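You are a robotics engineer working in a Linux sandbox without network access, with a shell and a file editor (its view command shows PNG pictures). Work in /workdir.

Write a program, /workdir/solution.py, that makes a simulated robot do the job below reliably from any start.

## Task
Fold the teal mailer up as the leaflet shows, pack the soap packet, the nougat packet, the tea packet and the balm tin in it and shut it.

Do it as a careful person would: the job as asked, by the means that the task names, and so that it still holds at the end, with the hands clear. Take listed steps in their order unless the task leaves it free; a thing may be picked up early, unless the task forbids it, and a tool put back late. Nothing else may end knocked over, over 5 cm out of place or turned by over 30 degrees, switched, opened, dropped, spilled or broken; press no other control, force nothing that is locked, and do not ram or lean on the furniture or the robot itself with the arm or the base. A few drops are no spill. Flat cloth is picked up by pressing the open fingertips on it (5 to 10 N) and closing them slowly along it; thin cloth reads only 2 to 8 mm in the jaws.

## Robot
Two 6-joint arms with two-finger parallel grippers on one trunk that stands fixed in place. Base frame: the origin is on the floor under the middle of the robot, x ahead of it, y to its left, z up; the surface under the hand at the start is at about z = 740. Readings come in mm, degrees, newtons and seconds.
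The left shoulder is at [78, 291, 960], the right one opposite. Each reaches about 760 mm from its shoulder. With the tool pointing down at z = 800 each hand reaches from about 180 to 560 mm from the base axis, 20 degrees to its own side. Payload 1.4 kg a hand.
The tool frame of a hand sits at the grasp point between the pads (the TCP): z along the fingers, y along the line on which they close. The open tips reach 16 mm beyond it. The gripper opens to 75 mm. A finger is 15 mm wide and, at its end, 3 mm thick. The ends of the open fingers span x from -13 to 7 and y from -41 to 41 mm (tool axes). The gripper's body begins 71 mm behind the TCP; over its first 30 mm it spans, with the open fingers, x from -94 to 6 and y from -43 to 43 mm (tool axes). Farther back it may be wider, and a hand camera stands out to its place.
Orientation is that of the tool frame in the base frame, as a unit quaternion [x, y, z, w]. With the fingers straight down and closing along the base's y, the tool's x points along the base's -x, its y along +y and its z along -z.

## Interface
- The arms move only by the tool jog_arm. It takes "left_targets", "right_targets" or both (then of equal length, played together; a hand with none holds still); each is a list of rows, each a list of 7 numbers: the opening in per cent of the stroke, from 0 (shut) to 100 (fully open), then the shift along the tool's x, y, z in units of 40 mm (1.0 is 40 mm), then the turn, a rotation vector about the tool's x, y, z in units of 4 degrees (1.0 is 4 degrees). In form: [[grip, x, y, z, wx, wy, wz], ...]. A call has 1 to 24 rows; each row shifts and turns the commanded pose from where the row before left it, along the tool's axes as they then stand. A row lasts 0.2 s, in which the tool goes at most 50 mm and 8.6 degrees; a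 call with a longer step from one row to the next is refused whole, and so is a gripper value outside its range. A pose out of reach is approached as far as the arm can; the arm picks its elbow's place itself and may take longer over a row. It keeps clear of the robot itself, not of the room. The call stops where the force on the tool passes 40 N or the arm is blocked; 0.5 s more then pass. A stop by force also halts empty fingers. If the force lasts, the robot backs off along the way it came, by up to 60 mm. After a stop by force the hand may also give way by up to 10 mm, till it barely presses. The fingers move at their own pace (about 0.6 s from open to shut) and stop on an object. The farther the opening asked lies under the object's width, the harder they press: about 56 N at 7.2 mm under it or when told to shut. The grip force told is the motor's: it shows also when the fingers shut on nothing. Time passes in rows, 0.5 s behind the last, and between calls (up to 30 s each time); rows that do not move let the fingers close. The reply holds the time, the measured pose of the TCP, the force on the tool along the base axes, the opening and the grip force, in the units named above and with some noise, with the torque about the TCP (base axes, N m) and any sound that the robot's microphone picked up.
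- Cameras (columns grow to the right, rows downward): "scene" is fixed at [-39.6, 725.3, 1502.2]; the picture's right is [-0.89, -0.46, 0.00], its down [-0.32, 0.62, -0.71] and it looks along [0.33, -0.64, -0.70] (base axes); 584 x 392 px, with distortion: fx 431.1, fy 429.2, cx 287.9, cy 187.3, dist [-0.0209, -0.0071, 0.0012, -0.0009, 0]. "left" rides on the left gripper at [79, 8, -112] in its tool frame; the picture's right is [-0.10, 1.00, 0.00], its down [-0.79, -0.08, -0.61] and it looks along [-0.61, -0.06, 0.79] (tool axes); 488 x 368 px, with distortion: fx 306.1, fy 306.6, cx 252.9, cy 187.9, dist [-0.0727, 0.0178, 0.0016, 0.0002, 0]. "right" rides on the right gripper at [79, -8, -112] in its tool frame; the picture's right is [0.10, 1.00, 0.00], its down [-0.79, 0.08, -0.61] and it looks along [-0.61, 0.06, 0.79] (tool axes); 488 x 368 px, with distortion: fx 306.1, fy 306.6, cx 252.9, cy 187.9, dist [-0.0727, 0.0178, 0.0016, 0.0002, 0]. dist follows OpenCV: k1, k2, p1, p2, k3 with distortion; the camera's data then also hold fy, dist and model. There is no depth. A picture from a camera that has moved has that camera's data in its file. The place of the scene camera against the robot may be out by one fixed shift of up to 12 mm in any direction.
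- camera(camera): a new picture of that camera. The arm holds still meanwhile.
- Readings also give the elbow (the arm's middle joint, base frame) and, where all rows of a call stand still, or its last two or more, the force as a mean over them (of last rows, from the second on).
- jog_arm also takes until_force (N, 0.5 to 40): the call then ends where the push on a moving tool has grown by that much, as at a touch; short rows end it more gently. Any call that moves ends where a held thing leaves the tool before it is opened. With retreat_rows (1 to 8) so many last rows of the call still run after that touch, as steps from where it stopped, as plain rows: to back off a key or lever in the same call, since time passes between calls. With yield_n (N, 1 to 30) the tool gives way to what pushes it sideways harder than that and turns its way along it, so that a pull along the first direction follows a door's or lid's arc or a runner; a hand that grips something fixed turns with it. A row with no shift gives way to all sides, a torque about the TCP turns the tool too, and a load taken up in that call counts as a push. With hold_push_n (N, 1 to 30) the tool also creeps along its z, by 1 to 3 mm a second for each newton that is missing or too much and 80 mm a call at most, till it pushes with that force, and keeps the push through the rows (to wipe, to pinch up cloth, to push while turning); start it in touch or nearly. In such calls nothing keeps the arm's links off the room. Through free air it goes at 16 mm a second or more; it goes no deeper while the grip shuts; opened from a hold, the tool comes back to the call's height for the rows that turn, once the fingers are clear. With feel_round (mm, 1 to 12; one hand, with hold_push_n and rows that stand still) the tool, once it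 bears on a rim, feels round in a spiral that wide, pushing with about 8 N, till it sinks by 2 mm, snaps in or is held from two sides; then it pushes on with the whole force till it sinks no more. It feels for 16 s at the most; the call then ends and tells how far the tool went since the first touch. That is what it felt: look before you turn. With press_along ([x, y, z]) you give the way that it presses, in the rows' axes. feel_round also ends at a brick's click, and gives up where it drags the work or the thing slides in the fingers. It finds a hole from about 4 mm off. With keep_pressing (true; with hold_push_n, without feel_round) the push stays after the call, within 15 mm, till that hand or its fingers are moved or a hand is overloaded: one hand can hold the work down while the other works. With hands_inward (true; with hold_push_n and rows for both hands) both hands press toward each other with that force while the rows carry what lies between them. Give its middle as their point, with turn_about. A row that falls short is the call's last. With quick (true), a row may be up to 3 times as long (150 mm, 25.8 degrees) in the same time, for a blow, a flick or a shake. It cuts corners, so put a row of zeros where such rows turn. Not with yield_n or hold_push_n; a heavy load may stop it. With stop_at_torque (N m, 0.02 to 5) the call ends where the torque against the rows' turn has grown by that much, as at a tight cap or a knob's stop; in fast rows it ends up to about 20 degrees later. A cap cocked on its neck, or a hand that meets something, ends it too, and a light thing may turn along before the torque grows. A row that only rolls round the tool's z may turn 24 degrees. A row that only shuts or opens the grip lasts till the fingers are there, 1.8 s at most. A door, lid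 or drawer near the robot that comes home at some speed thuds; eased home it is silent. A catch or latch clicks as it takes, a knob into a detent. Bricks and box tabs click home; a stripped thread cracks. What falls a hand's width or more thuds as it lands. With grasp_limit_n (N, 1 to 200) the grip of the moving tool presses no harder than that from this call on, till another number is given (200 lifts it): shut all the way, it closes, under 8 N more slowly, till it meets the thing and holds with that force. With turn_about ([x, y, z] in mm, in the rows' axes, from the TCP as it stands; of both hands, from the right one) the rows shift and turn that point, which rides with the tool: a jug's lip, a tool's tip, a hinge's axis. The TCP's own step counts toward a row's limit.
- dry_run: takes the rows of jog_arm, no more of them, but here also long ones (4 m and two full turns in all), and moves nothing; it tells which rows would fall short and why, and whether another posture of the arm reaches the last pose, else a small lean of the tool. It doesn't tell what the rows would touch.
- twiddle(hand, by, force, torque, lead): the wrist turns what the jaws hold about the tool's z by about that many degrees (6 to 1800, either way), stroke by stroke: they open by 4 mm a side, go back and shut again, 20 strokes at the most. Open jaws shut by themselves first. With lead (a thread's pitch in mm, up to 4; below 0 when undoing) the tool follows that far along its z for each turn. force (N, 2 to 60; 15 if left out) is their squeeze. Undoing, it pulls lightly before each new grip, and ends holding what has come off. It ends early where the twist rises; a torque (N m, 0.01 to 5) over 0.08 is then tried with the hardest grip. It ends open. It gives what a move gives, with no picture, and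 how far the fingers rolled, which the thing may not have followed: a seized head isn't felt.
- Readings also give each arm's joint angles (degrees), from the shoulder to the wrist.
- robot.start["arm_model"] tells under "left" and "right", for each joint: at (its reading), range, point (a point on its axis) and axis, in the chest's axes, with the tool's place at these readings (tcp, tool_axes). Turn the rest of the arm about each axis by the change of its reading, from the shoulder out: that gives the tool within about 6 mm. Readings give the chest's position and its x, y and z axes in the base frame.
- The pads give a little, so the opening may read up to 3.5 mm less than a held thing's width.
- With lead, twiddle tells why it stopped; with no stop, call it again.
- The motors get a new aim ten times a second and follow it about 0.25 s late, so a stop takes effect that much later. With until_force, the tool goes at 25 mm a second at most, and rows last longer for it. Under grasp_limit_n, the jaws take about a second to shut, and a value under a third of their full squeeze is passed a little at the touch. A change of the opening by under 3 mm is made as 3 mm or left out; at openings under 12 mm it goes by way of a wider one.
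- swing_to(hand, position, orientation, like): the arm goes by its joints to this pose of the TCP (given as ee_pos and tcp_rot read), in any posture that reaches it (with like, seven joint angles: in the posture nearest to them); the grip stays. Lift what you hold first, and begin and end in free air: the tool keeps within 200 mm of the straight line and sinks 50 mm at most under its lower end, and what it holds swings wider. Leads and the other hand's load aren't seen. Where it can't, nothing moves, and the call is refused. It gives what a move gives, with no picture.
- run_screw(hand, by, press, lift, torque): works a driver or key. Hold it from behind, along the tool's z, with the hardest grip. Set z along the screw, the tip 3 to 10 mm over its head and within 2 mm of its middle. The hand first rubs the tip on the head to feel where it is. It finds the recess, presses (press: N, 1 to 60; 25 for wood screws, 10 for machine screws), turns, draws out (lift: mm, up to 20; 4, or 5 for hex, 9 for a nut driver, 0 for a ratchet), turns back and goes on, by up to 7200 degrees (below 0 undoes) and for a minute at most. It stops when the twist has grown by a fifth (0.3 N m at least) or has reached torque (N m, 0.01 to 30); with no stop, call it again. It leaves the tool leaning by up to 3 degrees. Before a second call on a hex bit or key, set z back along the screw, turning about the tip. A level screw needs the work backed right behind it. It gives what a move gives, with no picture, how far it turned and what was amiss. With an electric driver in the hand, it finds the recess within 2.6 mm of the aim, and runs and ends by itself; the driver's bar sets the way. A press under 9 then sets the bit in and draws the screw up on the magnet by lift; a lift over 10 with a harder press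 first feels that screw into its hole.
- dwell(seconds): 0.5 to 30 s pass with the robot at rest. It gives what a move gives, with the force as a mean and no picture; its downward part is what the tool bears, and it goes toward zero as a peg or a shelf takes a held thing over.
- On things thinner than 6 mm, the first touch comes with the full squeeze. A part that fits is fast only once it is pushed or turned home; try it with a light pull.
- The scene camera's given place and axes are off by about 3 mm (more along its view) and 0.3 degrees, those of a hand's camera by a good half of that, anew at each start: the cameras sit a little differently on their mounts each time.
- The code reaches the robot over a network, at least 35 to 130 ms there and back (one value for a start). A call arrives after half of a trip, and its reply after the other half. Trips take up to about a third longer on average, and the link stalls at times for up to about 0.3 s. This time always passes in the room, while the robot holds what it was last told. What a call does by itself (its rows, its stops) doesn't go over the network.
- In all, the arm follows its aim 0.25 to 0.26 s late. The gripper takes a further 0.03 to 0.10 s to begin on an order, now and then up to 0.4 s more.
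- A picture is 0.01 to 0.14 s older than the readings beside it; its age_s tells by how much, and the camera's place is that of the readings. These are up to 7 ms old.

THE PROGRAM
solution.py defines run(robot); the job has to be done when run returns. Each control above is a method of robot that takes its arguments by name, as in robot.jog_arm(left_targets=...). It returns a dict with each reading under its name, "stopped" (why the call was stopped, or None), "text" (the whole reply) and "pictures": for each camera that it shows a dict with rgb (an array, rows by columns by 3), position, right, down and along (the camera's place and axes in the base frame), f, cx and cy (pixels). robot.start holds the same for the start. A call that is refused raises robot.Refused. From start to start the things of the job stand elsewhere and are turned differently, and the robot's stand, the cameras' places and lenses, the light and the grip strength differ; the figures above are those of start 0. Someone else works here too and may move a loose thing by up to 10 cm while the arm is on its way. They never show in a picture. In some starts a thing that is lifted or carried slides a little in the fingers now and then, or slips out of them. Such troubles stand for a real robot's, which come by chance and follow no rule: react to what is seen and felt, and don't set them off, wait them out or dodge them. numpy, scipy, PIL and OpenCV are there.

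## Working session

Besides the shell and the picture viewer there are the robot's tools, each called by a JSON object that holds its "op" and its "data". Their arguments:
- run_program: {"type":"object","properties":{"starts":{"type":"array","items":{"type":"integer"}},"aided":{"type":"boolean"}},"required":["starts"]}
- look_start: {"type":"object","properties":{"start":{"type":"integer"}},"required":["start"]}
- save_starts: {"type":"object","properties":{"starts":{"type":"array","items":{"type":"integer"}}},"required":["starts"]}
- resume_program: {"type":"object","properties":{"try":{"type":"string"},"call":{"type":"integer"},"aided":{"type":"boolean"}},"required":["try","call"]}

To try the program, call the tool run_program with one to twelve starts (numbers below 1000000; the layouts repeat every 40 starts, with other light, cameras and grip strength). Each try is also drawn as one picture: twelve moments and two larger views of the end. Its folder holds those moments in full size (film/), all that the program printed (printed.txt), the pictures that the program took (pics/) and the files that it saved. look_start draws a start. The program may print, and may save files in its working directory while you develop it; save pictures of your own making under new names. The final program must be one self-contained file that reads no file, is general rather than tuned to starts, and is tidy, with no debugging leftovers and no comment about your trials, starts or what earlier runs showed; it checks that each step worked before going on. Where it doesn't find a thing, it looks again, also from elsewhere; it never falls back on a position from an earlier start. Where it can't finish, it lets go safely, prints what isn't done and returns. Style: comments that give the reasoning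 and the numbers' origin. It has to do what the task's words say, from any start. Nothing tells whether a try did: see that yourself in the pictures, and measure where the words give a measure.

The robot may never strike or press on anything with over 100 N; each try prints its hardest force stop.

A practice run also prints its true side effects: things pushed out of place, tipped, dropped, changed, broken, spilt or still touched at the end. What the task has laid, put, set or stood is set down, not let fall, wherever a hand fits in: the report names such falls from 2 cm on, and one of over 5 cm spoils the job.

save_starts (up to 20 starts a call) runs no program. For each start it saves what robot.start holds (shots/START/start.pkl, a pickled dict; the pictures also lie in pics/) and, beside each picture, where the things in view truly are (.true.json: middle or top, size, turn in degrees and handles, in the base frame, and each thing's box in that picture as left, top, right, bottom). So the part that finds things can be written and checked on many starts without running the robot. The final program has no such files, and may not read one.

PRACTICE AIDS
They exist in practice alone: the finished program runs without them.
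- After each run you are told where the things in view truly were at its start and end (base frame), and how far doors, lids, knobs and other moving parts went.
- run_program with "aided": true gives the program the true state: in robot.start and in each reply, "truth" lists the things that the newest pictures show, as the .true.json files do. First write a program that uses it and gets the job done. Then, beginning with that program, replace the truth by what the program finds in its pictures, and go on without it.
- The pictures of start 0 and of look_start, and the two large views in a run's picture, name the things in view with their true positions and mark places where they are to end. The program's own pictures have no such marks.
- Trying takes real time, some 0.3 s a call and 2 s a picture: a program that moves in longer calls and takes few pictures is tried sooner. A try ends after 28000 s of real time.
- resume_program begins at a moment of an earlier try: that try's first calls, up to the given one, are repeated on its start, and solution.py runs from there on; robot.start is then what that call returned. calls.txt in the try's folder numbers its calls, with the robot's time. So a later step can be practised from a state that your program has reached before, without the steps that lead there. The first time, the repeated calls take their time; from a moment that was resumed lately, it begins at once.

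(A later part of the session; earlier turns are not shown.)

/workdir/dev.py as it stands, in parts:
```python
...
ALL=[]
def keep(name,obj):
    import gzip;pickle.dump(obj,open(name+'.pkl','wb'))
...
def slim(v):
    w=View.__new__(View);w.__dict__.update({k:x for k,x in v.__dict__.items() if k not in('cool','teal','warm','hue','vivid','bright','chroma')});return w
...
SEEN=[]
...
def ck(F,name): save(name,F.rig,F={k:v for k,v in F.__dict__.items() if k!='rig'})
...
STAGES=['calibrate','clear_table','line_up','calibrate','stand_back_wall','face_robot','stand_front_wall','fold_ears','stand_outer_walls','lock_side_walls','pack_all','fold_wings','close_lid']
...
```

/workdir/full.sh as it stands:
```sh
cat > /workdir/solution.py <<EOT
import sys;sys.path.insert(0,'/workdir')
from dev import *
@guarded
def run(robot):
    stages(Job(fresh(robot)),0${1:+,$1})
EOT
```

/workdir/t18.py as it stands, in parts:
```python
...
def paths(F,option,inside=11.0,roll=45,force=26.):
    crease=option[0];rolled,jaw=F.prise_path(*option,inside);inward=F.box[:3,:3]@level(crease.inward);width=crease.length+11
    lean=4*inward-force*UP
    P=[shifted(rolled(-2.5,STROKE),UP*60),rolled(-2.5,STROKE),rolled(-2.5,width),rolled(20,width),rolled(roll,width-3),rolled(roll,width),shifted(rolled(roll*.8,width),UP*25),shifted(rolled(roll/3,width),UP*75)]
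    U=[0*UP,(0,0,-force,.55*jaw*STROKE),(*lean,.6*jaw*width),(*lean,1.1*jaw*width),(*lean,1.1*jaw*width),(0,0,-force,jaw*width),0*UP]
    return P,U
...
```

View /workdir/m.png

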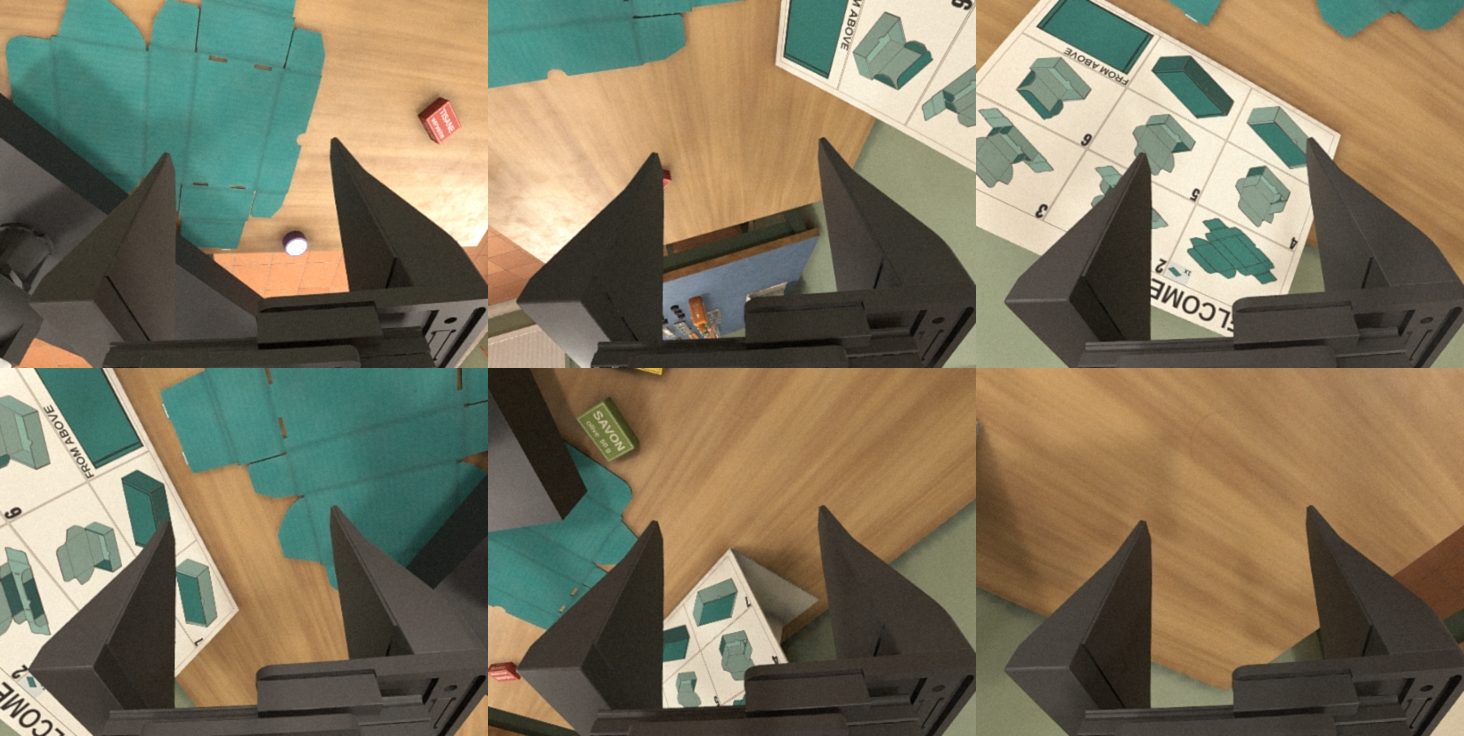

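```bash
cd /workdir && cat src/a_geom.py && cat src/f_fold.py && grep -n "table\.\(near\|far\|top\|to_edge\|to_leaflet\|about\)\|GROUND\|ASIDE" src/*.py | grep -v "^src/ea_" | cut -c1-170
```

```text
"""Folds a die-cut mailer up, packs four things into it and shuts it.

1. The flat blank serves as a target to calibrate the arms, whose readings are off by several degrees.
2. The things are laid aside, and the blank is pushed to where both hands reach it.
3. The tray is folded in the leaflet's order: long walls, ears, outer side walls, inner walls with their tabs.
4. The things are packed, the lid's wings and tuck are folded, and the lid is shut.

A crease springs back by 40 to 70 degrees, so it is bent that much too far and held for some seconds.
After each step a jointed model of the mailer is fitted to the hand cameras' pictures, and the step is
repeated until it is seen to have held.

Units are mm, degrees, newtons and seconds; poses are 4 x 4 matrices. Unless a comment says otherwise, the
points of a hand's path are the mailer's sizes (see build_panels) plus room for the fingers, and the hand's
tilts are those that keep the gripper's body off the table, the standing lid and the other hand.
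"""

import re
from contextlib import suppress
from itertools import product

import cv2
import numpy as np
from scipy.optimize import least_squares
from scipy.spatial.transform import Rotation

LEFT, RIGHT = "left", "right"
HANDS = (LEFT, RIGHT)
TABLE = 740.0                               # the height of the table's top, as the task gives it
UP = np.array([0.0, 0.0, 1.0])
CAMERA = np.array([79.0, 0.0, -112.0])      # a hand camera's place in the tool frame


class Trouble(Exception):
    """A step could not be done, or did not hold."""


def other(hand):
    return RIGHT if hand == LEFT else LEFT


# ----------------------------------------------------------------- geometry

def unit(v):
    v = np.asarray(v, float)
    return v / np.linalg.norm(v)


def turn(axis, degrees):
    """Rotation matrix about a unit axis."""
    x, y, z = axis
    k = np.array([[0, -z, y], [z, 0, -x], [-y, x, 0.0]])
    a = np.radians(degrees)
    return np.eye(3) + np.sin(a) * k + (1 - np.cos(a)) * k @ k


def rx(degrees):
    return turn((1, 0, 0), degrees)


def ry(degrees):
    return turn((0, 1, 0), degrees)


def rz(degrees):
    return turn((0, 0, 1), degrees)


def from_rotvec(degrees):
    angle = np.linalg.norm(degrees)
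    return turn(np.asarray(degrees) / angle, angle) if angle > 1e-9 else np.eye(3)


def rotvec(rot):
    return np.degrees(cv2.Rodrigues(np.ascontiguousarray(rot))[0].ravel())


def pose(position=(0, 0, 0), rot=np.eye(3)):
    t = np.eye(4)
    t[:3, :3], t[:3, 3] = rot, position
    return t


def inv(t):
    return pose(-t[:3, :3].T @ t[:3, 3], t[:3, :3].T)


def apply(t, points):
    return np.asarray(points, float) @ t[:3, :3].T + t[:3, 3]


def shifted(t, by):
    return pose(t[:3, 3] + by, t[:3, :3])


def wrap(degrees):
    return (degrees + 180) % 360 - 180


def yaw_of(t):
    return np.degrees(np.arctan2(t[1, 0], t[0, 0]))


def cosd(a):
    return np.cos(np.radians(a))


def sind(a):
    return np.sin(np.radians(a))


def blend(a, b, share):
    """The pose that share of the way from a to b."""
    spin = rotvec(a[:3, :3].T @ b[:3, :3])
    return pose(a[:3, 3] + share * (b[:3, 3] - a[:3, 3]), a[:3, :3] @ from_rotvec(spin * share))


def apart(a, b):
    """Distance (mm) and angle (degrees) between two poses."""
    return np.linalg.norm(a[:3, 3] - b[:3, 3]), np.linalg.norm(rotvec(a[:3, :3].T @ b[:3, :3]))


def hand_down(heading, lean=0.0, toward=0.0):
    """Tool axes with the fingers down and the gripper's back (its -x) facing `heading`;
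    then the fingertips are swung by `lean` degrees to the direction `toward`."""
    return turn((sind(toward), -cosd(toward), 0), lean) @ rz(heading) @ np.diag([-1.0, 1, -1])


def level(degrees):
    """The horizontal unit vector with this bearing."""
    return np.array([cosd(degrees), sind(degrees), 0.0])


def bearing(v):
    return np.degrees(np.arctan2(v[1], v[0]))


def gaze(position, target):
    """The tool pose at `position` from which the hand's camera sees `target` above the fingers,
    that is 24 degrees from the tool's z toward the gripper's back."""
    rot = hand_down(0)
    for _ in range(4):
        sight = np.subtract(target, position) - rot @ CAMERA
        slant = np.degrees(np.arctan2(np.hypot(*sight[:2]), -sight[2]))
        rot = hand_down(bearing(sight), slant - 24, bearing(sight))
    return pose(position, rot)
# ----------------------------------------------------------------- folding

class Crease:
    """A point on a crease of the blank lying on the table, the direction from its flap to
    the panel that the flap folds onto, and the flap's length."""

    def __init__(self, x, y, inward, length):
        self.point, self.inward, self.length = np.array([x, y, 0.0]), inward, length

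    def arc(self, radius, angle):
        """The point of the flap's underside at this radius when it is folded by `angle`."""
        across, out = level(self.inward), CARD / 2
        return (self.point + UP * out + radius * (UP * sind(angle) - across * cosd(angle))
                - out * (UP * cosd(angle) + across * sind(angle)))

    def normal(self, angle):
        """The direction in which the flap moves at that angle."""
        return UP * cosd(angle) + level(self.inward) * sind(angle)


class Folder:
    """Hand movements on the mailer, given in its frame."""

    def __init__(self, rig):
        self.rig = rig
        self.box = np.eye(4)
        self.angles = dict.fromkeys(HINGES, 0.0)
        self.rests = {}         # the angles at which the long walls stay when left alone
        self.misses = 0         # tries at the present fold that didn't hold

    def at(self, point, rot, jaw=0.0):
        """The tool pose that puts the fingertips (or the one `jaw` mm along the tool's y) on a point."""
        return self.box @ pose(np.asarray(point, float) - rot @ (0, jaw, TIP), rot)

    def own(self, hand, point, rot, jaw=0.0):
        """The same for figures given for the right hand, mirrored across the box for the left."""
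        if hand == RIGHT:
            return self.at(point, rot, jaw)
        return self.at(np.multiply(point, (-1, 1, 1)), rot * np.outer((-1, 1, 1), (1, -1, 1)), -jaw)

    def way(self, hand, direction):
        """A direction given for the right hand in the box frame, in the base frame."""
        return self.box[:3, :3] @ np.multiply(direction, (1 if hand == RIGHT else -1, 1, 1))

    def tip(self, hand, jaw=0.0):
        """Where the fingertips are in the box frame."""
        return apply(inv(self.box) @ self.rig.where(hand), (0, jaw, TIP))

    def choose(self, hand, options, path_of):
        """The first of several ways to hold the hand that keeps well off the joints' limits, else the best.
        Each gives poses and pushes, which have to be in reach even if the mailer slips 8 mm toward the robot."""
        scores = []
        for poses, pushes in map(path_of, options):
            loaded = min(self.rig.ease(hand, [shifted(p, (x, 0, 0)) for p in poses], pushes) for x in (0, -8))
            scores.append(loaded if loaded < 0 else np.clip(self.rig.ease(hand, poses), 0, loaded))
            if scores[-1] > 12:
                break
        if max(scores) < 0:
            raise Trouble(f"the {hand} arm can't reach the mailer there")
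        return options[int(np.argmax(scores))]

    def park(self, *hands, out=290.0, target=(410, 0, TABLE)):
        """Out of the other hand's way, with the camera on the middle of the table."""
        self.rig.travel({h: gaze((320, out * self.rig.arms[h].side, 1010), target) for h in hands},
                        {h: STROKE for h in hands})

    def stow(self, *hands):
        """Far out to the side, which leaves the whole middle to the other hand."""
        self.rig.travel({h: pose((310, 400 * self.rig.arms[h].side, 1000), hand_down(0, 12, 0)) for h in hands})

    def rise(self, hand, by=70.0):
        """Drop any push and go straight up."""
        aim = self.rig.aim[hand]
        self.rig.play({hand: [aim] + self.rig.steps(aim, [shifted(aim, UP * by)], 25)})

    def press(self, hand, target, force, jaw=0.0):
        """Come down on a pose from 12 mm above, slowly as the table is hard, and lean on it."""
        rig = self.rig
        rows = rig.steps(rig.aim[hand], [shifted(target, UP * 12)], 25)
        rows += rig.steps(rows[-1], [target], 4)
        pushes = [np.zeros(3)] * len(rows) + [(0, 0, -f, jaw) for f in np.linspace(3, force, 5)]
        rig.play({hand: rows + [target] * 6}, pushes={hand: pushes})

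    def prise_path(self, crease, heading, pitch, inside=11.0):
        """The hand's pose for a roll and an opening, with one fingertip `inside` mm from the crease on
        the panel that stays down; and that fingertip's place along the jaws, as a share of the opening."""
        across = level(crease.inward)
        jaw = np.sign(hand_down(heading)[:, 1] @ across) / 2

        def rolled(angle, width):
            rot = turn(np.cross(UP, across), angle) @ hand_down(heading, pitch, heading)
            return self.at(crease.point + across * inside + UP * CARD, rot, jaw * width)

        return rolled, jaw

    def prise(self, hand, creases, pitches, roll=45.0):
        """Lift a flap off the table. No fingertip gets under flat card, so one finger presses beside
        the crease while the other squeezes the flap's edge, and the hand rolls about the first."""
        rig = self.rig
        flat, force = -2.5, 26.0        # the outer finger stands on the table, a card's thickness lower

        def path(option):
            (rolled, jaw), width = self.prise_path(*option, 15), option[0].length + 11
            lean = (*(4 * self.box[:3, :3] @ level(option[0].inward) - force * UP), 1.1 * jaw * width)
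            return ([shifted(rolled(flat, STROKE), UP * 60), rolled(flat, STROKE),
                     *(rolled(a, width) for a in (flat, 20, roll)),
                     shifted(rolled(roll * 0.8, width), UP * 25), shifted(rolled(roll / 3, width), UP * 75)],
                    [0 * UP, -force * UP, lean, lean, lean, 0 * UP])

        option = self.choose(hand, [(c, c.inward + s, p) for p in pitches for c in creases for s in (90, -90)], path)
        crease, (rolled, jaw), inside = option[0], self.prise_path(*option), 11.0
        inward, width = self.box[:3, :3] @ level(crease.inward), crease.length + 11
        rig.travel({hand: shifted(rolled(flat, STROKE), UP * 60)}, {hand: STROKE})
        # The open jaws span a flap with 17 mm to spare, and the hand skids a few as it bears down.
        for _ in range(3):
            rolled = self.prise_path(*option, inside)[0]
            self.press(hand, rolled(flat, STROKE), force, 0.55 * jaw * STROKE)
            short = 11 - (self.tip(hand, jaw * STROKE) - crease.point) @ level(crease.inward)
            note('  short', round(short, 1))
            if abs(short) < 2:
                break
            inside += short
        # The pressing finger slides under a squeeze of more than about 15 N. Should it do so under less,
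        # the set widths keep it from crossing the crease before the flap is steep enough to stop it.
        lean = 4 * inward - force * UP
        rig.play({hand: [rolled(flat, g) for g in np.r_[np.linspace(STROKE, width, 4)[1:], [width] * 3]]},
                 {hand: crease.length + 1}, {hand: [(*lean, 0.6 * jaw * width)]}, grasp_limit_n=13)
        note('prise', option[0].point[:2], option[1:], 'caught', rig.gap(hand), rig.reading[hand + '_grasp_force'])
        width = min(width, max(crease.length, rig.gap(hand)))
        angles = np.r_[np.arange(flat, roll, 3), [roll] * 3]
        rig.play({hand: [rolled(a, width - 3 * a / roll) for a in angles]},
                 {hand: crease.length + 1 - 3.1 * np.searchsorted((12, 24, 36), angles)},
                 {hand: [(*lean, 1.1 * jaw * width)]})
        kept = rig.reading[hand + "_grasp_force"] > 4
        note('  kept', rig.gap(hand), rig.reading[hand + "_grasp_force"])
        rig.play({hand: [rolled(roll, width)] * 3}, {hand: STROKE},
                 {hand: [(0, 0, -f, jaw * width) for f in (force, force / 2, 0)]}, grasp_limit_n=200)
        rig.move(hand, shifted(rolled(roll * 0.8, width), UP * 25), shifted(rolled(roll / 3, width), UP * 75), pace=20)
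        note('  off')
        return kept

    def back_wall(self, hand, bend=142.0):
        """Scoop up the lid by the prised tuck and bend the back wall far over, while the other hand pins
        the floor. Both work on one line along the blank, or they would turn it."""
        rig, holder = self.rig, other(hand)
        back = Crease(0, 56.4, -90, 58)

        def mark(y, z, lean, x, swing):
            return self.own(hand, (x, y, z), rz(swing) @ hand_down(180, lean, -90))

        def pinned(x, swing):
            return self.own(hand, (x, -32, CARD + 2.5), rz(swing) @ hand_down(180, 54, 90))

        # Keys are y, z and the hand's lean. The tuck's edge lies at y = 276; the finger slides
        # down the rising lid until it bears on the back wall itself.
        scoop = [(292, 64, 55), (292, 14, 55), (290, 4, 55), (262, 4, 55)]
        lift = [(y, z, 57) for y, z in ((258, 30), (245, 80), (205, 125), (160, 150), (115, 140), (88, 95))]
        angles = np.linspace(80, bend, 7)
        sweep = [(*back.arc(50, a)[1:], np.interp(a, (80, 120, 145), (55, 38, 30))) for a in angles]
        swings = (0, 10, -10, 20, -20, 30, -30)
        # Of the lines within 45 mm of the blank's middle, take the one nearest to where the arms reach best.
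        x = float(np.clip((395 - self.box[0, 3]) / self.way(hand, (1, 0, 0))[0], -45, 45))
        swing = self.choose(hand, swings, lambda s: ([mark(*key, x, s) for key in scoop + lift + sweep], None))
        pin = pinned(x, self.choose(holder, swings, lambda s: ([pinned(x, s)] * 2, [0 * UP, -20 * UP])))
        scoop, lift, sweep = ([mark(*key, x, swing) for key in keys] for keys in (scoop, lift, sweep))
        note('back', round(x), swing)
        rig.travel({holder: shifted(pin, UP * 80), hand: scoop[0]}, {holder: 0, hand: 0})
        self.press(holder, pin, 20)
        rig.move(hand, scoop[1], pace=20)
        rig.move(hand, *scoop[2:], pace=5)
        note('under', self.tip(hand))
        rig.move(hand, *lift, pace=12)
        push, _ = rig.drive(hand, [(p, self.way(hand, back.normal(a))) for p, a in zip(sweep, angles)], 3, 8)
        rig.robot.dwell(seconds=10)
        rig.back_off(hand, sweep[-3::-2] + [mark(110, 75, 55, x, swing), mark(135, 205, 55, x + 40, swing)], push)
        self.rise(holder, 15)
        rig.move(holder, shifted(rig.aim[holder], self.box[:3, :3] @ (0, -90, 70)))
        note('off')

    def prise_front(self, hand):
        return self.prise(hand, [Crease(x, -56.4, 90, 58.2) for x in (45, -45, 70, -70, 25, -25)], (8, 15, 0, 22))

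    def prise_tuck(self, hand):
        return self.prise(hand, [Crease(x, 224.3, -90, 51.5) for x in (0, 25, -25, 48, -48)], (0, 8, 15, 22, -15))
src/c_view.py:5:GROUND = np.stack(np.meshgrid(np.arange(0, 900, CELL), np.arange(-760, 760, CELL), [TABLE], indexing="ij"), -1)[:, :, 0]
src/c_view.py:59:        ahead = (GROUND - self.place[:3, 3]) @ self.place[:3, 2] > 0
src/c_view.py:60:        return self.sample(image * self.clear, self.project(GROUND + (0, 0, height))) * ahead
src/d_blank.py:28:            best = score, pose(GROUND[row, column], rz(yaw)), score / (shape + 0.6 * ring).sum()
src/i_things.py:10:ASIDE = 440.0       # the hands sweep the table to 370 mm on either side of the mailer
src/i_things.py:48:            spot = thing.spot(self.table, views, self.table.about, glare)
src/i_things.py:54:        return (all(self.table.to_leaflet[cell_of(apply(p, HULL))].min() > 12 for p in poses)
src/i_things.py:66:        near = np.linalg.norm(GROUND - thing.place[:3, 3], axis=-1) < 150
src/i_things.py:72:                    overlap, place = thing.fit(self.table, view, near & self.table.about, glare, on_edge)
src/i_things.py:163:        spots = spots[self.table.to_edge[cell_of(spots)] > 55]
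src/i_things.py:165:        for spot in sorted(spots, key=lambda s: abs(s[0] - 380) + 4 * abs(abs(s[1]) - 470) + 400 * (abs(s[1]) < ASIDE)):
src/i_things.py:237:                      key=lambda way: -self.table.to_edge[cell_of(thing.place[:3, 3] + 60 * way)])
src/i_things.py:264:        return (abs(thing.place[1, 3]) > ASIDE - 15 and not thing.on_edge
src/ia_shove.py:41:        near = max(335, self.table.near + 80)
src/ia_shove.py:49:        room = self.table.to_leaflet[cell_of(as_points(points))]
src/ia_shove.py:61:        on_table = self.table.to_edge
src/j_job.py:126:        goal = flat_pose(np.clip(self.table.far - 125, 438, 445), 0, -90)
```

```bash
cd /workdir && cat >> dev.py <<'EOF'
ROWS=[];STAGE=[0]
_play=Rig.play
def _recorded(self,paths,*a,**k):
    import sys
    f=sys._getframe(1);names=[]
    while f and len(names)<12: names.append(f.f_code.co_name);f=f.f_back
    for h,p in paths.items(): ROWS.append((STAGE[0],getattr(self.robot,'n',0),h,np.array(list(p)),[n for n in names if n not in('move','travel','persist','attempt','step','<lambda>','stages','run','press','fold','<module>')]))
    return _play(self,paths,*a,**k)
Rig.play=_recorded
def stages(F,a=0,b=None):
    try:
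        for i,n in list(enumerate(STAGES))[a:b]: STAGE[0]=i+1;getattr(F,n)();ck(F,str(i+1))
    finally:
        keep('views',dict(V=[(n,slim(v)) for n,v in ALL],hue=F.table and F.table.chroma));keep('seen',SEEN);keep('rows',ROWS)
EOF
sh full.sh; cat src/c_view.py; sed -n 1,32p src/d_blank.py; df -h /workdir | tail -1; ls runs/*/survey.pkl | wc -l
```

```text
# ----------------------------------------------------------------- pictures

# A map of the table: a cell every 4 mm, rows along the robot's x, columns along its y.
CELL = 4.0
GROUND = np.stack(np.meshgrid(np.arange(0, 900, CELL), np.arange(-760, 760, CELL), [TABLE], indexing="ij"), -1)[:, :, 0]


class View:
    """A picture with its camera's model."""

    def __init__(self, data, name):
        self.name = name
        self.rgb = np.asarray(data["rgb"])
        axes = np.array([data["right"], data["down"], data["along"]], float).T
        self.place = pose(data["position"], Rotation.from_matrix(axes).as_matrix())
        self.focal = np.array([data["f"], data.get("fy", data["f"])], float)
        self.centre = np.array([data["cx"], data["cy"]], float)
        self.dist = np.array(data.get("dist", np.zeros(5)), float)
        r, g, b = cv2.split(cv2.GaussianBlur(self.rgb.astype(np.float32), (0, 0), 0.7))
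        # Teal has much less red than green and blue, wood much more, and the grey robot
        # lies between; the 30 keeps the grain of dark pixels from counting as colour.
        self.cool = ((g + b) / 2 - r) / (r + g + b + 30)
        self.teal = self.cool > 0.07
        self.warm = (self.cool < -0.08) & (r > 70)
        # Log ratios of red and blue to green don't change with brightness, and a cast only shifts them.
        self.chroma, self.bright = np.log(np.dstack([r + 4, b + 4]) / (g + 4)[..., None]), np.maximum(r, g)
        self.clear = np.ones(r.shape, np.uint8)

    def hide(self, tool, gap):
        """Mark what the camera's own gripper covers: two pyramids of fingers on the body."""
        sections = (((-8, 7), 3, TIP), ((-50, 7), 20, -25), ((-94, 8), 30, -62))
        parts = [[(x, side * (gap / 2 + y), z) for xs, thick, z in sections for x in xs for y in (0, thick)]
                 for side in (-1, 1)]
        parts.append([(x, y, z) for x in (-96, 8) for y in (-46, 46) for z in (-68, -90)])
        self.clear = cv2.erode(1 - self.cover([apply(tool, corners) for corners in parts]), np.ones((9, 9)))

    def project(self, points, place=None):
        """The pixels at which points show, with the camera at its own place or at another."""
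        place = self.place if place is None else place
        local = (np.asarray(points, float) - place[:3, 3]) @ place[:3, :3]
        depth = np.maximum(local[..., 2], 1e-3)
        x, y = local[..., 0] / depth, local[..., 1] / depth
        k1, k2, p1, p2, k3 = self.dist
        r2 = np.minimum(x * x + y * y, 1.5)     # beyond the picture the polynomial folds back
        radial = 1 + r2 * (k1 + r2 * (k2 + r2 * k3))
        flat = np.stack([x * radial + 2 * p1 * x * y + p2 * (r2 + 2 * x * x),
                         y * radial + p1 * (r2 + 2 * y * y) + 2 * p2 * x * y], -1)
        return np.clip(flat * self.focal + self.centre, -1e4, 1e4)

    @staticmethod
    def sample(image, pixels):
        pixels = np.asarray(pixels, np.float32)
        grid = pixels.reshape(-1, pixels.shape[-2], 2)
        values = cv2.remap(image.astype(np.float32), grid[..., 0], grid[..., 1], cv2.INTER_LINEAR)
        return values.reshape(pixels.shape[:-1] + image.shape[2:])

    def from_above(self, image, height=0.0):
        """An image of this camera laid on the table's map; 0 where it shows nothing of it."""
        ahead = (GROUND - self.place[:3, 3]) @ self.place[:3, 2] > 0
        return self.sample(image * self.clear, self.project(GROUND + (0, 0, height))) * ahead

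    def cover(self, solids):
        """The mask of what these convex solids, each given by its corners, cover in the picture."""
        mask = np.zeros(self.clear.shape, np.uint8)
        pixels = np.round(self.project(np.vstack(solids)) * 8).astype(np.int32)
        for corners in np.split(pixels, np.cumsum([len(s) for s in solids[:-1]], dtype=int)):
            cv2.fillConvexPoly(mask, cv2.convexHull(corners), 1, shift=3)
        return mask


class Silhouette:
    """Fits a model to pictures by the pixels that it covers: each pixel votes for or against being covered."""

    def __init__(self, views, votes, solids_of):
        self.views, self.solids_of = views, solids_of
        self.votes = [(vote * view.clear).astype(np.float32) for view, vote in zip(views, votes)]

    def covers(self, x):
        solids = self.solids_of(x)
        return [view.cover(solids) for view in self.views]

    def score(self, x):
        return sum(cv2.sumElems(cv2.copyTo(vote, cover))[0] for vote, cover in zip(self.votes, self.covers(x)))

    def agreement(self, x):
        """The mean vote of the covered pixels, and their number."""
        count = sum(int((cover & view.clear).sum()) for view, cover in zip(self.views, self.covers(x)))
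        return self.score(x) / max(count, 1), count

    def climb(self, x, steps, scales, cost=lambda x: 0.0):
        """Step along each parameter for as long as that gains, with ever finer steps."""
        x = np.array(x, float)
        best = self.score(x) - cost(x)
        for scale in scales:
            for _ in range(8):
                before = best
                for step in np.diag(steps)[np.nonzero(steps)] * scale:
                    for way in (step, -step):
                        moved = False
                        while (value := self.score(x + way) - cost(x + way)) > best:
                            x, best, moved = x + way, value, True
                        if moved:
                            break
                if best == before:
                    break
        return x, best
# ------------------------------------------------------------ the flat blank
# Box frame: origin on the table under the middle of the floor panel, x along the
# long side, y toward the lid, z up. All sizes were measured on the blank, in mm.

CARD = 3.0
HALF_OUTLINE = [
    (0, -104.5), (7, -107.5), (10.5, -114.6), (95, -114.6), (95, -112.8), (122, -110.6), (146.5, -97.6),
    (146.5, -60), (146.5, -57.9), (156.3, -57.9), (163, -54), (218.8, -50.9), (218.8, 50.9), (163, 54),
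    (156.3, 57.9), (146.5, 57.9), (146.5, 60), (146.5, 97.6), (122, 110.4), (95, 112.3), (95, 114.6), (87, 117),
    (99.5, 120.8), (112, 130), (125.5, 147.6), (135, 164.2), (135, 200.4), (87.2, 216.6), (87.2, 224.3),
    (81.9, 224.3), (81.9, 256), (78.6, 266.4), (72, 272.6), (62, 275.8), (0, 275.8)]
OUTLINE = np.array(HALF_OUTLINE + [(-x, y) for x, y in HALF_OUTLINE[-2:0:-1]], float)


def search_blank(views):
    """The pose at which the blank's outline best covers teal and leaves wood outside,
    and the share of the blank that is seen there."""
    evidence = np.clip(sum(v.from_above(v.teal * 1.0 - v.warm) for v in views), -1, 1).astype(np.float32)
    half, best = 78, (-np.inf,)
    padded = np.pad(evidence, half)
    for yaw in range(0, 360, 3):
        shape = np.zeros((2 * half + 1,) * 2, np.float32)
        corners = (OUTLINE @ rz(yaw)[:2, :2].T)[:, ::-1] / CELL + half
        cv2.fillPoly(shape, [np.round(corners).astype(np.int32)], 1)
        ring = cv2.dilate(shape, np.ones((11, 11))) - shape
        _, score, _, (column, row) = cv2.minMaxLoc(cv2.matchTemplate(padded, shape - 0.6 * ring, cv2.TM_CCORR))
        if score > best[0]:
            best = score, pose(GROUND[row, column], rz(yaw)), score / (shape + 0.6 * ring).sum()
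    return best[1:]


def edge_points(polygon, spacing=4.0, shortest=8.0):
/dev/vda        252G   13G   69G  16% /
109
```

{"op": "run_program", "data": {"starts": [190,196,189], "aided": true}}

```text
start 190: the program ran to its end; ended at 1513 s after 924 calls; force stops 1, the hardest at 103 N; side effects: none; picture: runs/129_start190/film.png
truly, at the start (base frame, mm): teal mailer middle [485.0, -80.0, 741.0], turned -117.0 degrees; soap packet middle [414.0, 153.0, 751.0], turned 66.0 degrees; teal mailer inside top [488.0, -82.0, 743.0], turned -117.0 degrees; nougat packet middle [668.0, 181.0, 750.0], turned -177.0 degrees; tea packet middle [608.0, -344.0, 751.0], turned -141.0 degrees; balm tin middle [531.0, -495.0, 751.0], turned 113.0 degrees; teal mailer left front ear middle [463.0, 65.0, 741.0], turned to -0.0 degrees (shut 90.0, open 0.0); teal mailer front wall middle [408.0, -41.0, 741.0], turned to 0.0 degrees (shut 90.0, open 0.0); teal mailer left outer wall middle [542.0, 34.0, 741.0], turned to -0.0 degrees (shut 90.0, open 0.0); teal mailer left wall top middle [557.0, 63.0, 741.0], turned to 0.0 degrees (shut 90.0, open 0.0); teal mailer right front ear middle [355.0, -149.0, 741.0], turned to -0.0 degrees (shut 90.0, open 0.0); teal mailer left inner wall middle [571.0, 91.0, 741.0], turned to 0.0 degrees (shut 90.0, open 0.0); teal mailer right outer wall middle [427.0, -194.0, 741.0], turned to -0.0 degrees (shut 90.0, open 0.0); teal mailer left back ear middle [614.0, -11.0, 741.0], turned to 0.0 degrees (shut 90.0, open 0.0); teal mailer back wall middle [561.0, -119.0, 741.0], turned to -0.0 degrees (shut 90.0, open 0.0); teal mailer right wall top middle [412.0, -223.0, 741.0], turned to 0.0 degrees (shut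 90.0, open 0.0)
truly, at the end (base frame, mm): teal mailer middle [435.0, 0.0, 741.0], turned -92.0 degrees; soap packet middle [491.0, 472.0, 751.0], turned 111.0 degrees; teal mailer inside top [439.0, 0.0, 743.0], turned -92.0 degrees; tea packet middle [377.0, -464.0, 751.0], turned -119.0 degrees; balm tin middle [531.0, -495.0, 751.0], turned 113.0 degrees; teal mailer right inner wall middle [430.0, -109.0, 804.0], turned to 73.0 degrees (shut 90.0, open 0.0); teal mailer right wall top middle [429.0, -135.0, 790.0], turned to 33.5 degrees (shut 90.0, open 0.0); teal mailer right lid wing middle [502.0, -111.0, 854.0], turned to -1.5 degrees (shut 90.0, open 0.0); teal mailer right front ear middle [396.0, -97.0, 772.0], turned to 81.8 degrees (shut 90.0, open 0.0); teal mailer left front ear middle [402.0, 108.0, 771.0], turned to 61.8 degrees (shut 90.0, open 0.0); teal mailer left lid wing middle [511.0, 105.0, 854.0], turned to 0.0 degrees (shut 90.0, open 0.0); teal mailer left inner wall middle [443.0, 187.0, 767.0], turned to 17.5 degrees (shut 90.0, open 0.0); teal mailer right outer wall middle [430.0, -116.0, 764.0], turned to 51.4 degrees (shut 90.0, open 0.0); teal mailer tuck flap middle [512.0, -3.0, 933.0], turned to 12.0 degrees (shut 90.0, open 0.0); teal mailer left wall top middle [442.0, 159.0, 753.0], turned to 0.4 degrees (shut 90.0, open 0.0); teal mailer right back ear middle [466.0, -100.0, 772.0], turned to 81.0 degrees (shut 90.0, open 0.0)
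truly, parts that move: teal mailer left front ear turns from 90 (shut) to 0 (open) degrees: -0 at the start, -12.9 to 133.3 on the way, 61.8 at the end; teal mailer front wall turns from 90 (shut) to 0 (open) degrees: 0 at the start, 0 to 141 on the way, 83.8 at the end; teal mailer left outer wall turns from 90 (shut) to 0 (open) degrees: -0 at the start, -0.3 to 78 on the way, 10.4 at the end; teal mailer left wall top turns from 90 (shut) to 0 (open) degrees: 0 at the start, -1.7 to 8.7 on the way, 0.4 at the end; teal mailer right front ear turns from 90 (shut) to 0 (open) degrees: -0 at the start, -12.9 to 137.4 on the way, 81.8 at the end; teal mailer left inner wall turns from 90 (shut) to 0 (open) degrees: 0 at the start, 0 to 50.3 on the way, 17.5 at the end; teal mailer right outer wall turns from 90 (shut) to 0 (open) degrees: -0 at the start, -0.1 to 90.6 on the way, 51.4 at the end; teal mailer left back ear turns from 90 (shut) to 0 (open) degrees: 0 at the start, -17.6 to 123.6 on the way, 56.8 at the end

start 196: the program ran to its end; ended at 1927 s after 1162 calls; force stops 0; side effects: none; picture: runs/129_start196/film.png
truly, at the start (base frame, mm): teal mailer middle [384.0, 97.0, 741.0], turned 163.0 degrees; soap packet middle [359.0, 306.0, 751.0], turned -79.0 degrees; teal mailer inside top [383.0, 93.0, 743.0], turned 163.0 degrees; nougat packet middle [434.0, 308.0, 750.0], turned -57.0 degrees; tea packet middle [284.0, -372.0, 751.0], turned -50.0 degrees; balm tin middle [436.0, -339.0, 751.0], turned 122.0 degrees; teal mailer lid middle [335.0, -65.0, 741.0], turned to -0.0 degrees (shut 90.0, open 0.0); teal mailer tuck flap middle [311.0, -142.0, 741.0], turned to -0.0 degrees (shut 90.0, open 0.0); teal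 mailer front wall middle [409.0, 178.0, 741.0], turned to 0.0 degrees (shut 90.0, open 0.0); teal mailer right front ear middle [295.0, 212.0, 741.0], turned to -0.0 degrees (shut 90.0, open 0.0); teal mailer right outer wall middle [263.0, 134.0, 741.0], turned to -0.0 degrees (shut 90.0, open 0.0); teal mailer right lid wing middle [231.0, -34.0, 741.0], turned to 0.0 degrees (shut 90.0, open 0.0); teal mailer back wall middle [359.0, 15.0, 741.0], turned to -0.0 degrees (shut 90.0, open 0.0); teal mailer left lid wing middle [438.0, -98.0, 741.0], turned to 0.0 degrees (shut 90.0, open 0.0); teal mailer right back ear middle [245.0, 52.0, 741.0], turned to 0.0 degrees (shut 90.0, open 0.0); teal mailer left back ear middle [474.0, -19.0, 741.0], turned to 0.0 degrees (shut 90.0, open 0.0)
truly, at the end (base frame, mm): teal mailer left wall top middle [467.0, 103.0, 800.0], turned to 84.5 degrees (shut 90.0, open 0.0); teal mailer right wall top middle [468.0, -88.0, 799.0], turned to 93.5 degrees (shut 90.0, open 0.0); teal mailer left lid wing middle [466.0, 90.0, 778.0], turned to 102.2 degrees (shut 90.0, open 0.0); teal mailer left outer wall middle [467.0, 106.0, 771.0], turned to 89.5 degrees (shut 90.0, open 0.0); teal mailer left inner wall middle [467.0, 99.0, 772.0], turned to 94.7 degrees (shut 90.0, open 0.0); teal mailer right lid wing middle [468.0, -75.0, 778.0], turned to 103.9 degrees (shut 90.0, open 0.0); teal mailer right outer wall middle [468.0, -91.0, 771.0], turned to 89.5 degrees (shut 90.0, open 0.0); teal mailer right inner wall middle [468.0, -84.0, 771.0], turned to 85.8 degrees (shut 90.0, open 0.0); teal mailer tuck flap middle [414.0, 7.0, 773.0], turned to 90.3 degrees (shut 90.0, open 0.0); teal mailer front wall middle [411.0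, 7.0, 770.0], turned to 89.1 degrees (shut 90.0, open 0.0); teal mailer lid middle [468.0, 7.0, 799.0], turned to 89.3 degrees (shut 90.0, open 0.0); teal mailer back wall middle [523.0, 8.0, 771.0], turned to 91.3 degrees (shut 90.0, open 0.0)
truly, parts that move: teal mailer lid turns from 90 (shut) to 0 (open) degrees: -0 at the start, -6.7 to 90.5 on the way, 89.3 at the end; teal mailer tuck flap turns from 90 (shut) to 0 (open) degrees: -0 at the start, -0 to 116 on the way, 90.3 at the end; teal mailer front wall turns from 90 (shut) to 0 (open) degrees: 0 at the start, 0 to 140.2 on the way, 89.1 at the end; teal mailer right front ear turns from 90 (shut) to 0 (open) degrees: -0 at the start, -11.2 to 131.3 on the way, 89.5 at the end; teal mailer right outer wall turns from 90 (shut) to 0 (open) degrees: -0 at the start, -0.1 to 90.5 on the way, 89.5 at the end; teal mailer right lid wing turns from 90 (shut) to 0 (open) degrees: 0 at the start, -3.8 to 172 on the way, 103.9 at the end; teal mailer back wall turns from 90 (shut) to 0 (open) degrees: -0 at the start, -0 to 136.1 on the way, 91.3 at the end; teal mailer left lid wing turns from 90 (shut) to 0 (open) degrees: 0 at the start, -6.1 to 172 on the way, 102.2 at the end

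start 189: the program ran to its end; ended at 1771 s after 1062 calls; force stops 0; side effects: none; picture: runs/129_start189/film.png
truly, at the start (base frame, mm): teal mailer middle [309.0, -45.0, 741.0], turned -105.0 degrees; soap packet middle [288.0, 252.0, 751.0], turned -60.0 degrees; teal mailer inside top [313.0, -46.0, 743.0], turned -105.0 degrees; nougat packet middle [547.0, 152.0, 750.0], turned -150.0 degrees; tea packet middle [379.0, -305.0, 751.0], turned -132.0 degrees; balm tin middle [521.0, -303.0, 751.0], turned 166.0 degrees; teal mailer left wall top middle [349.0, 110.0, 741.0], turned to 0.0 degrees (shut 90.0, open 0.0); teal mailer left inner wall middle [357.0, 141.0, 741.0], turned to 0.0 degrees (shut 90.0, open 0.0); teal mailer left outer wall middle [341.0, 79.0, 741.0], turned to -0.0 degrees (shut 90.0, open 0.0); teal mailer left front ear middle [258.0, 92.0, 741.0], turned to -0.0 degrees (shut 90.0, open 0.0); teal mailer left back ear middle [421.0, 50.0, 741.0], turned to 0.0 degrees (shut 90.0, open 0.0); teal mailer right back ear middle [360.0, -182.0, 741.0], turned to 0.0 degrees (shut 90.0, open 0.0); teal mailer right wall top middle [269.0, -200.0, 741.0], turned to 0.0 degrees (shut 90.0, open 0.0); teal mailer right outer wall middle [277.0, -168.0, 741.0], turned to -0.0 degrees (shut 90.0, open 0.0); teal mailer right inner wall middle [261.0, -230.0, 741.0], turned to 0.0 degrees (shut 90.0, open 0.0); teal mailer front wall middle [226.0, -23.0, 741.0], turned to 0.0 degrees (shut 90.0, open 0.0)
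truly, at the end (base frame, mm): teal mailer left wall top middle [467.0, 110.0, 800.0], turned to 86.3 degrees (shut 90.0, open 0.0); teal mailer right wall top middle [456.0, -80.0, 799.0], turned to 93.6 degrees (shut 90.0, open 0.0); teal mailer left lid wing middle [466.0, 97.0, 778.0], turned to 102.3 degrees (shut 90.0, open 0.0); teal mailer left outer wall middle [467.0, 113.0, 771.0], turned to 89.5 degrees (shut 90.0, open 0.0); teal mailer left inner wall middle [467.0, 106.0, 771.0], turned to 92.9 degrees (shut 90.0, open 0.0); teal mailer right outer wall middle [455.0, -84.0, 771.0], turned to 89.5 degrees (shut 90.0, open 0.0); teal mailer right lid wing middle [456.0, -67.0, 778.0], turned to 103.7 degrees (shut 90.0, open 0.0); teal mailer right inner wall middle [456.0, -76.0, 771.0], turned to 85.7 degrees (shut 90.0, open 0.0); teal mailer tuck flap middle [407.0, 18.0, 773.0], turned to 90.2 degrees (shut 90.0, open 0.0); teal mailer front wall middle [404.0, 18.0, 770.0], turned to 89.1 degrees (shut 90.0, open 0.0); teal mailer lid middle [462.0, 15.0, 799.0], turned to 89.4 degrees (shut 90.0, open 0.0); teal mailer back wall middle [517.0, 11.0, 771.0], turned to 91.3 degrees (shut 90.0, open 0.0)
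truly, parts that move: teal mailer left wall top turns from 90 (shut) to 0 (open) degrees: 0 at the start, 0 to 98.3 on the way, 86.3 at the end; teal mailer left inner wall turns from 90 (shut) to 0 (open) degrees: 0 at the start, -0.2 to 107.7 on the way, 92.9 at the end; teal mailer left outer wall turns from 90 (shut) to 0 (open) degrees: -0 at the start, -0.1 to 90.4 on the way, 89.5 at the end; teal mailer left front ear turns from 90 (shut) to 0 (open) degrees: -0 at the start, -14.4 to 155.9 on the way, 89.5 at the end; teal mailer left back ear turns from 90 (shut) to 0 (open) degrees: 0 at the start, -5.5 to 160.6 on the way, 89.5 at the end; teal mailer right back ear turns from 90 (shut) to 0 (open) degrees: 0 at the start, -1 to 128.3 on the way, 89.5 at the end; teal mailer right wall top turns from 90 (shut) to 0 (open) degrees: 0 at the start, 0 to 95.8 on the way, 93.6 at the end; teal mailer right outer wall turns from 90 (shut) to 0 (open) degrees: -0 at the start, -0 to 90.4 on the way, 89.5 at the end
```

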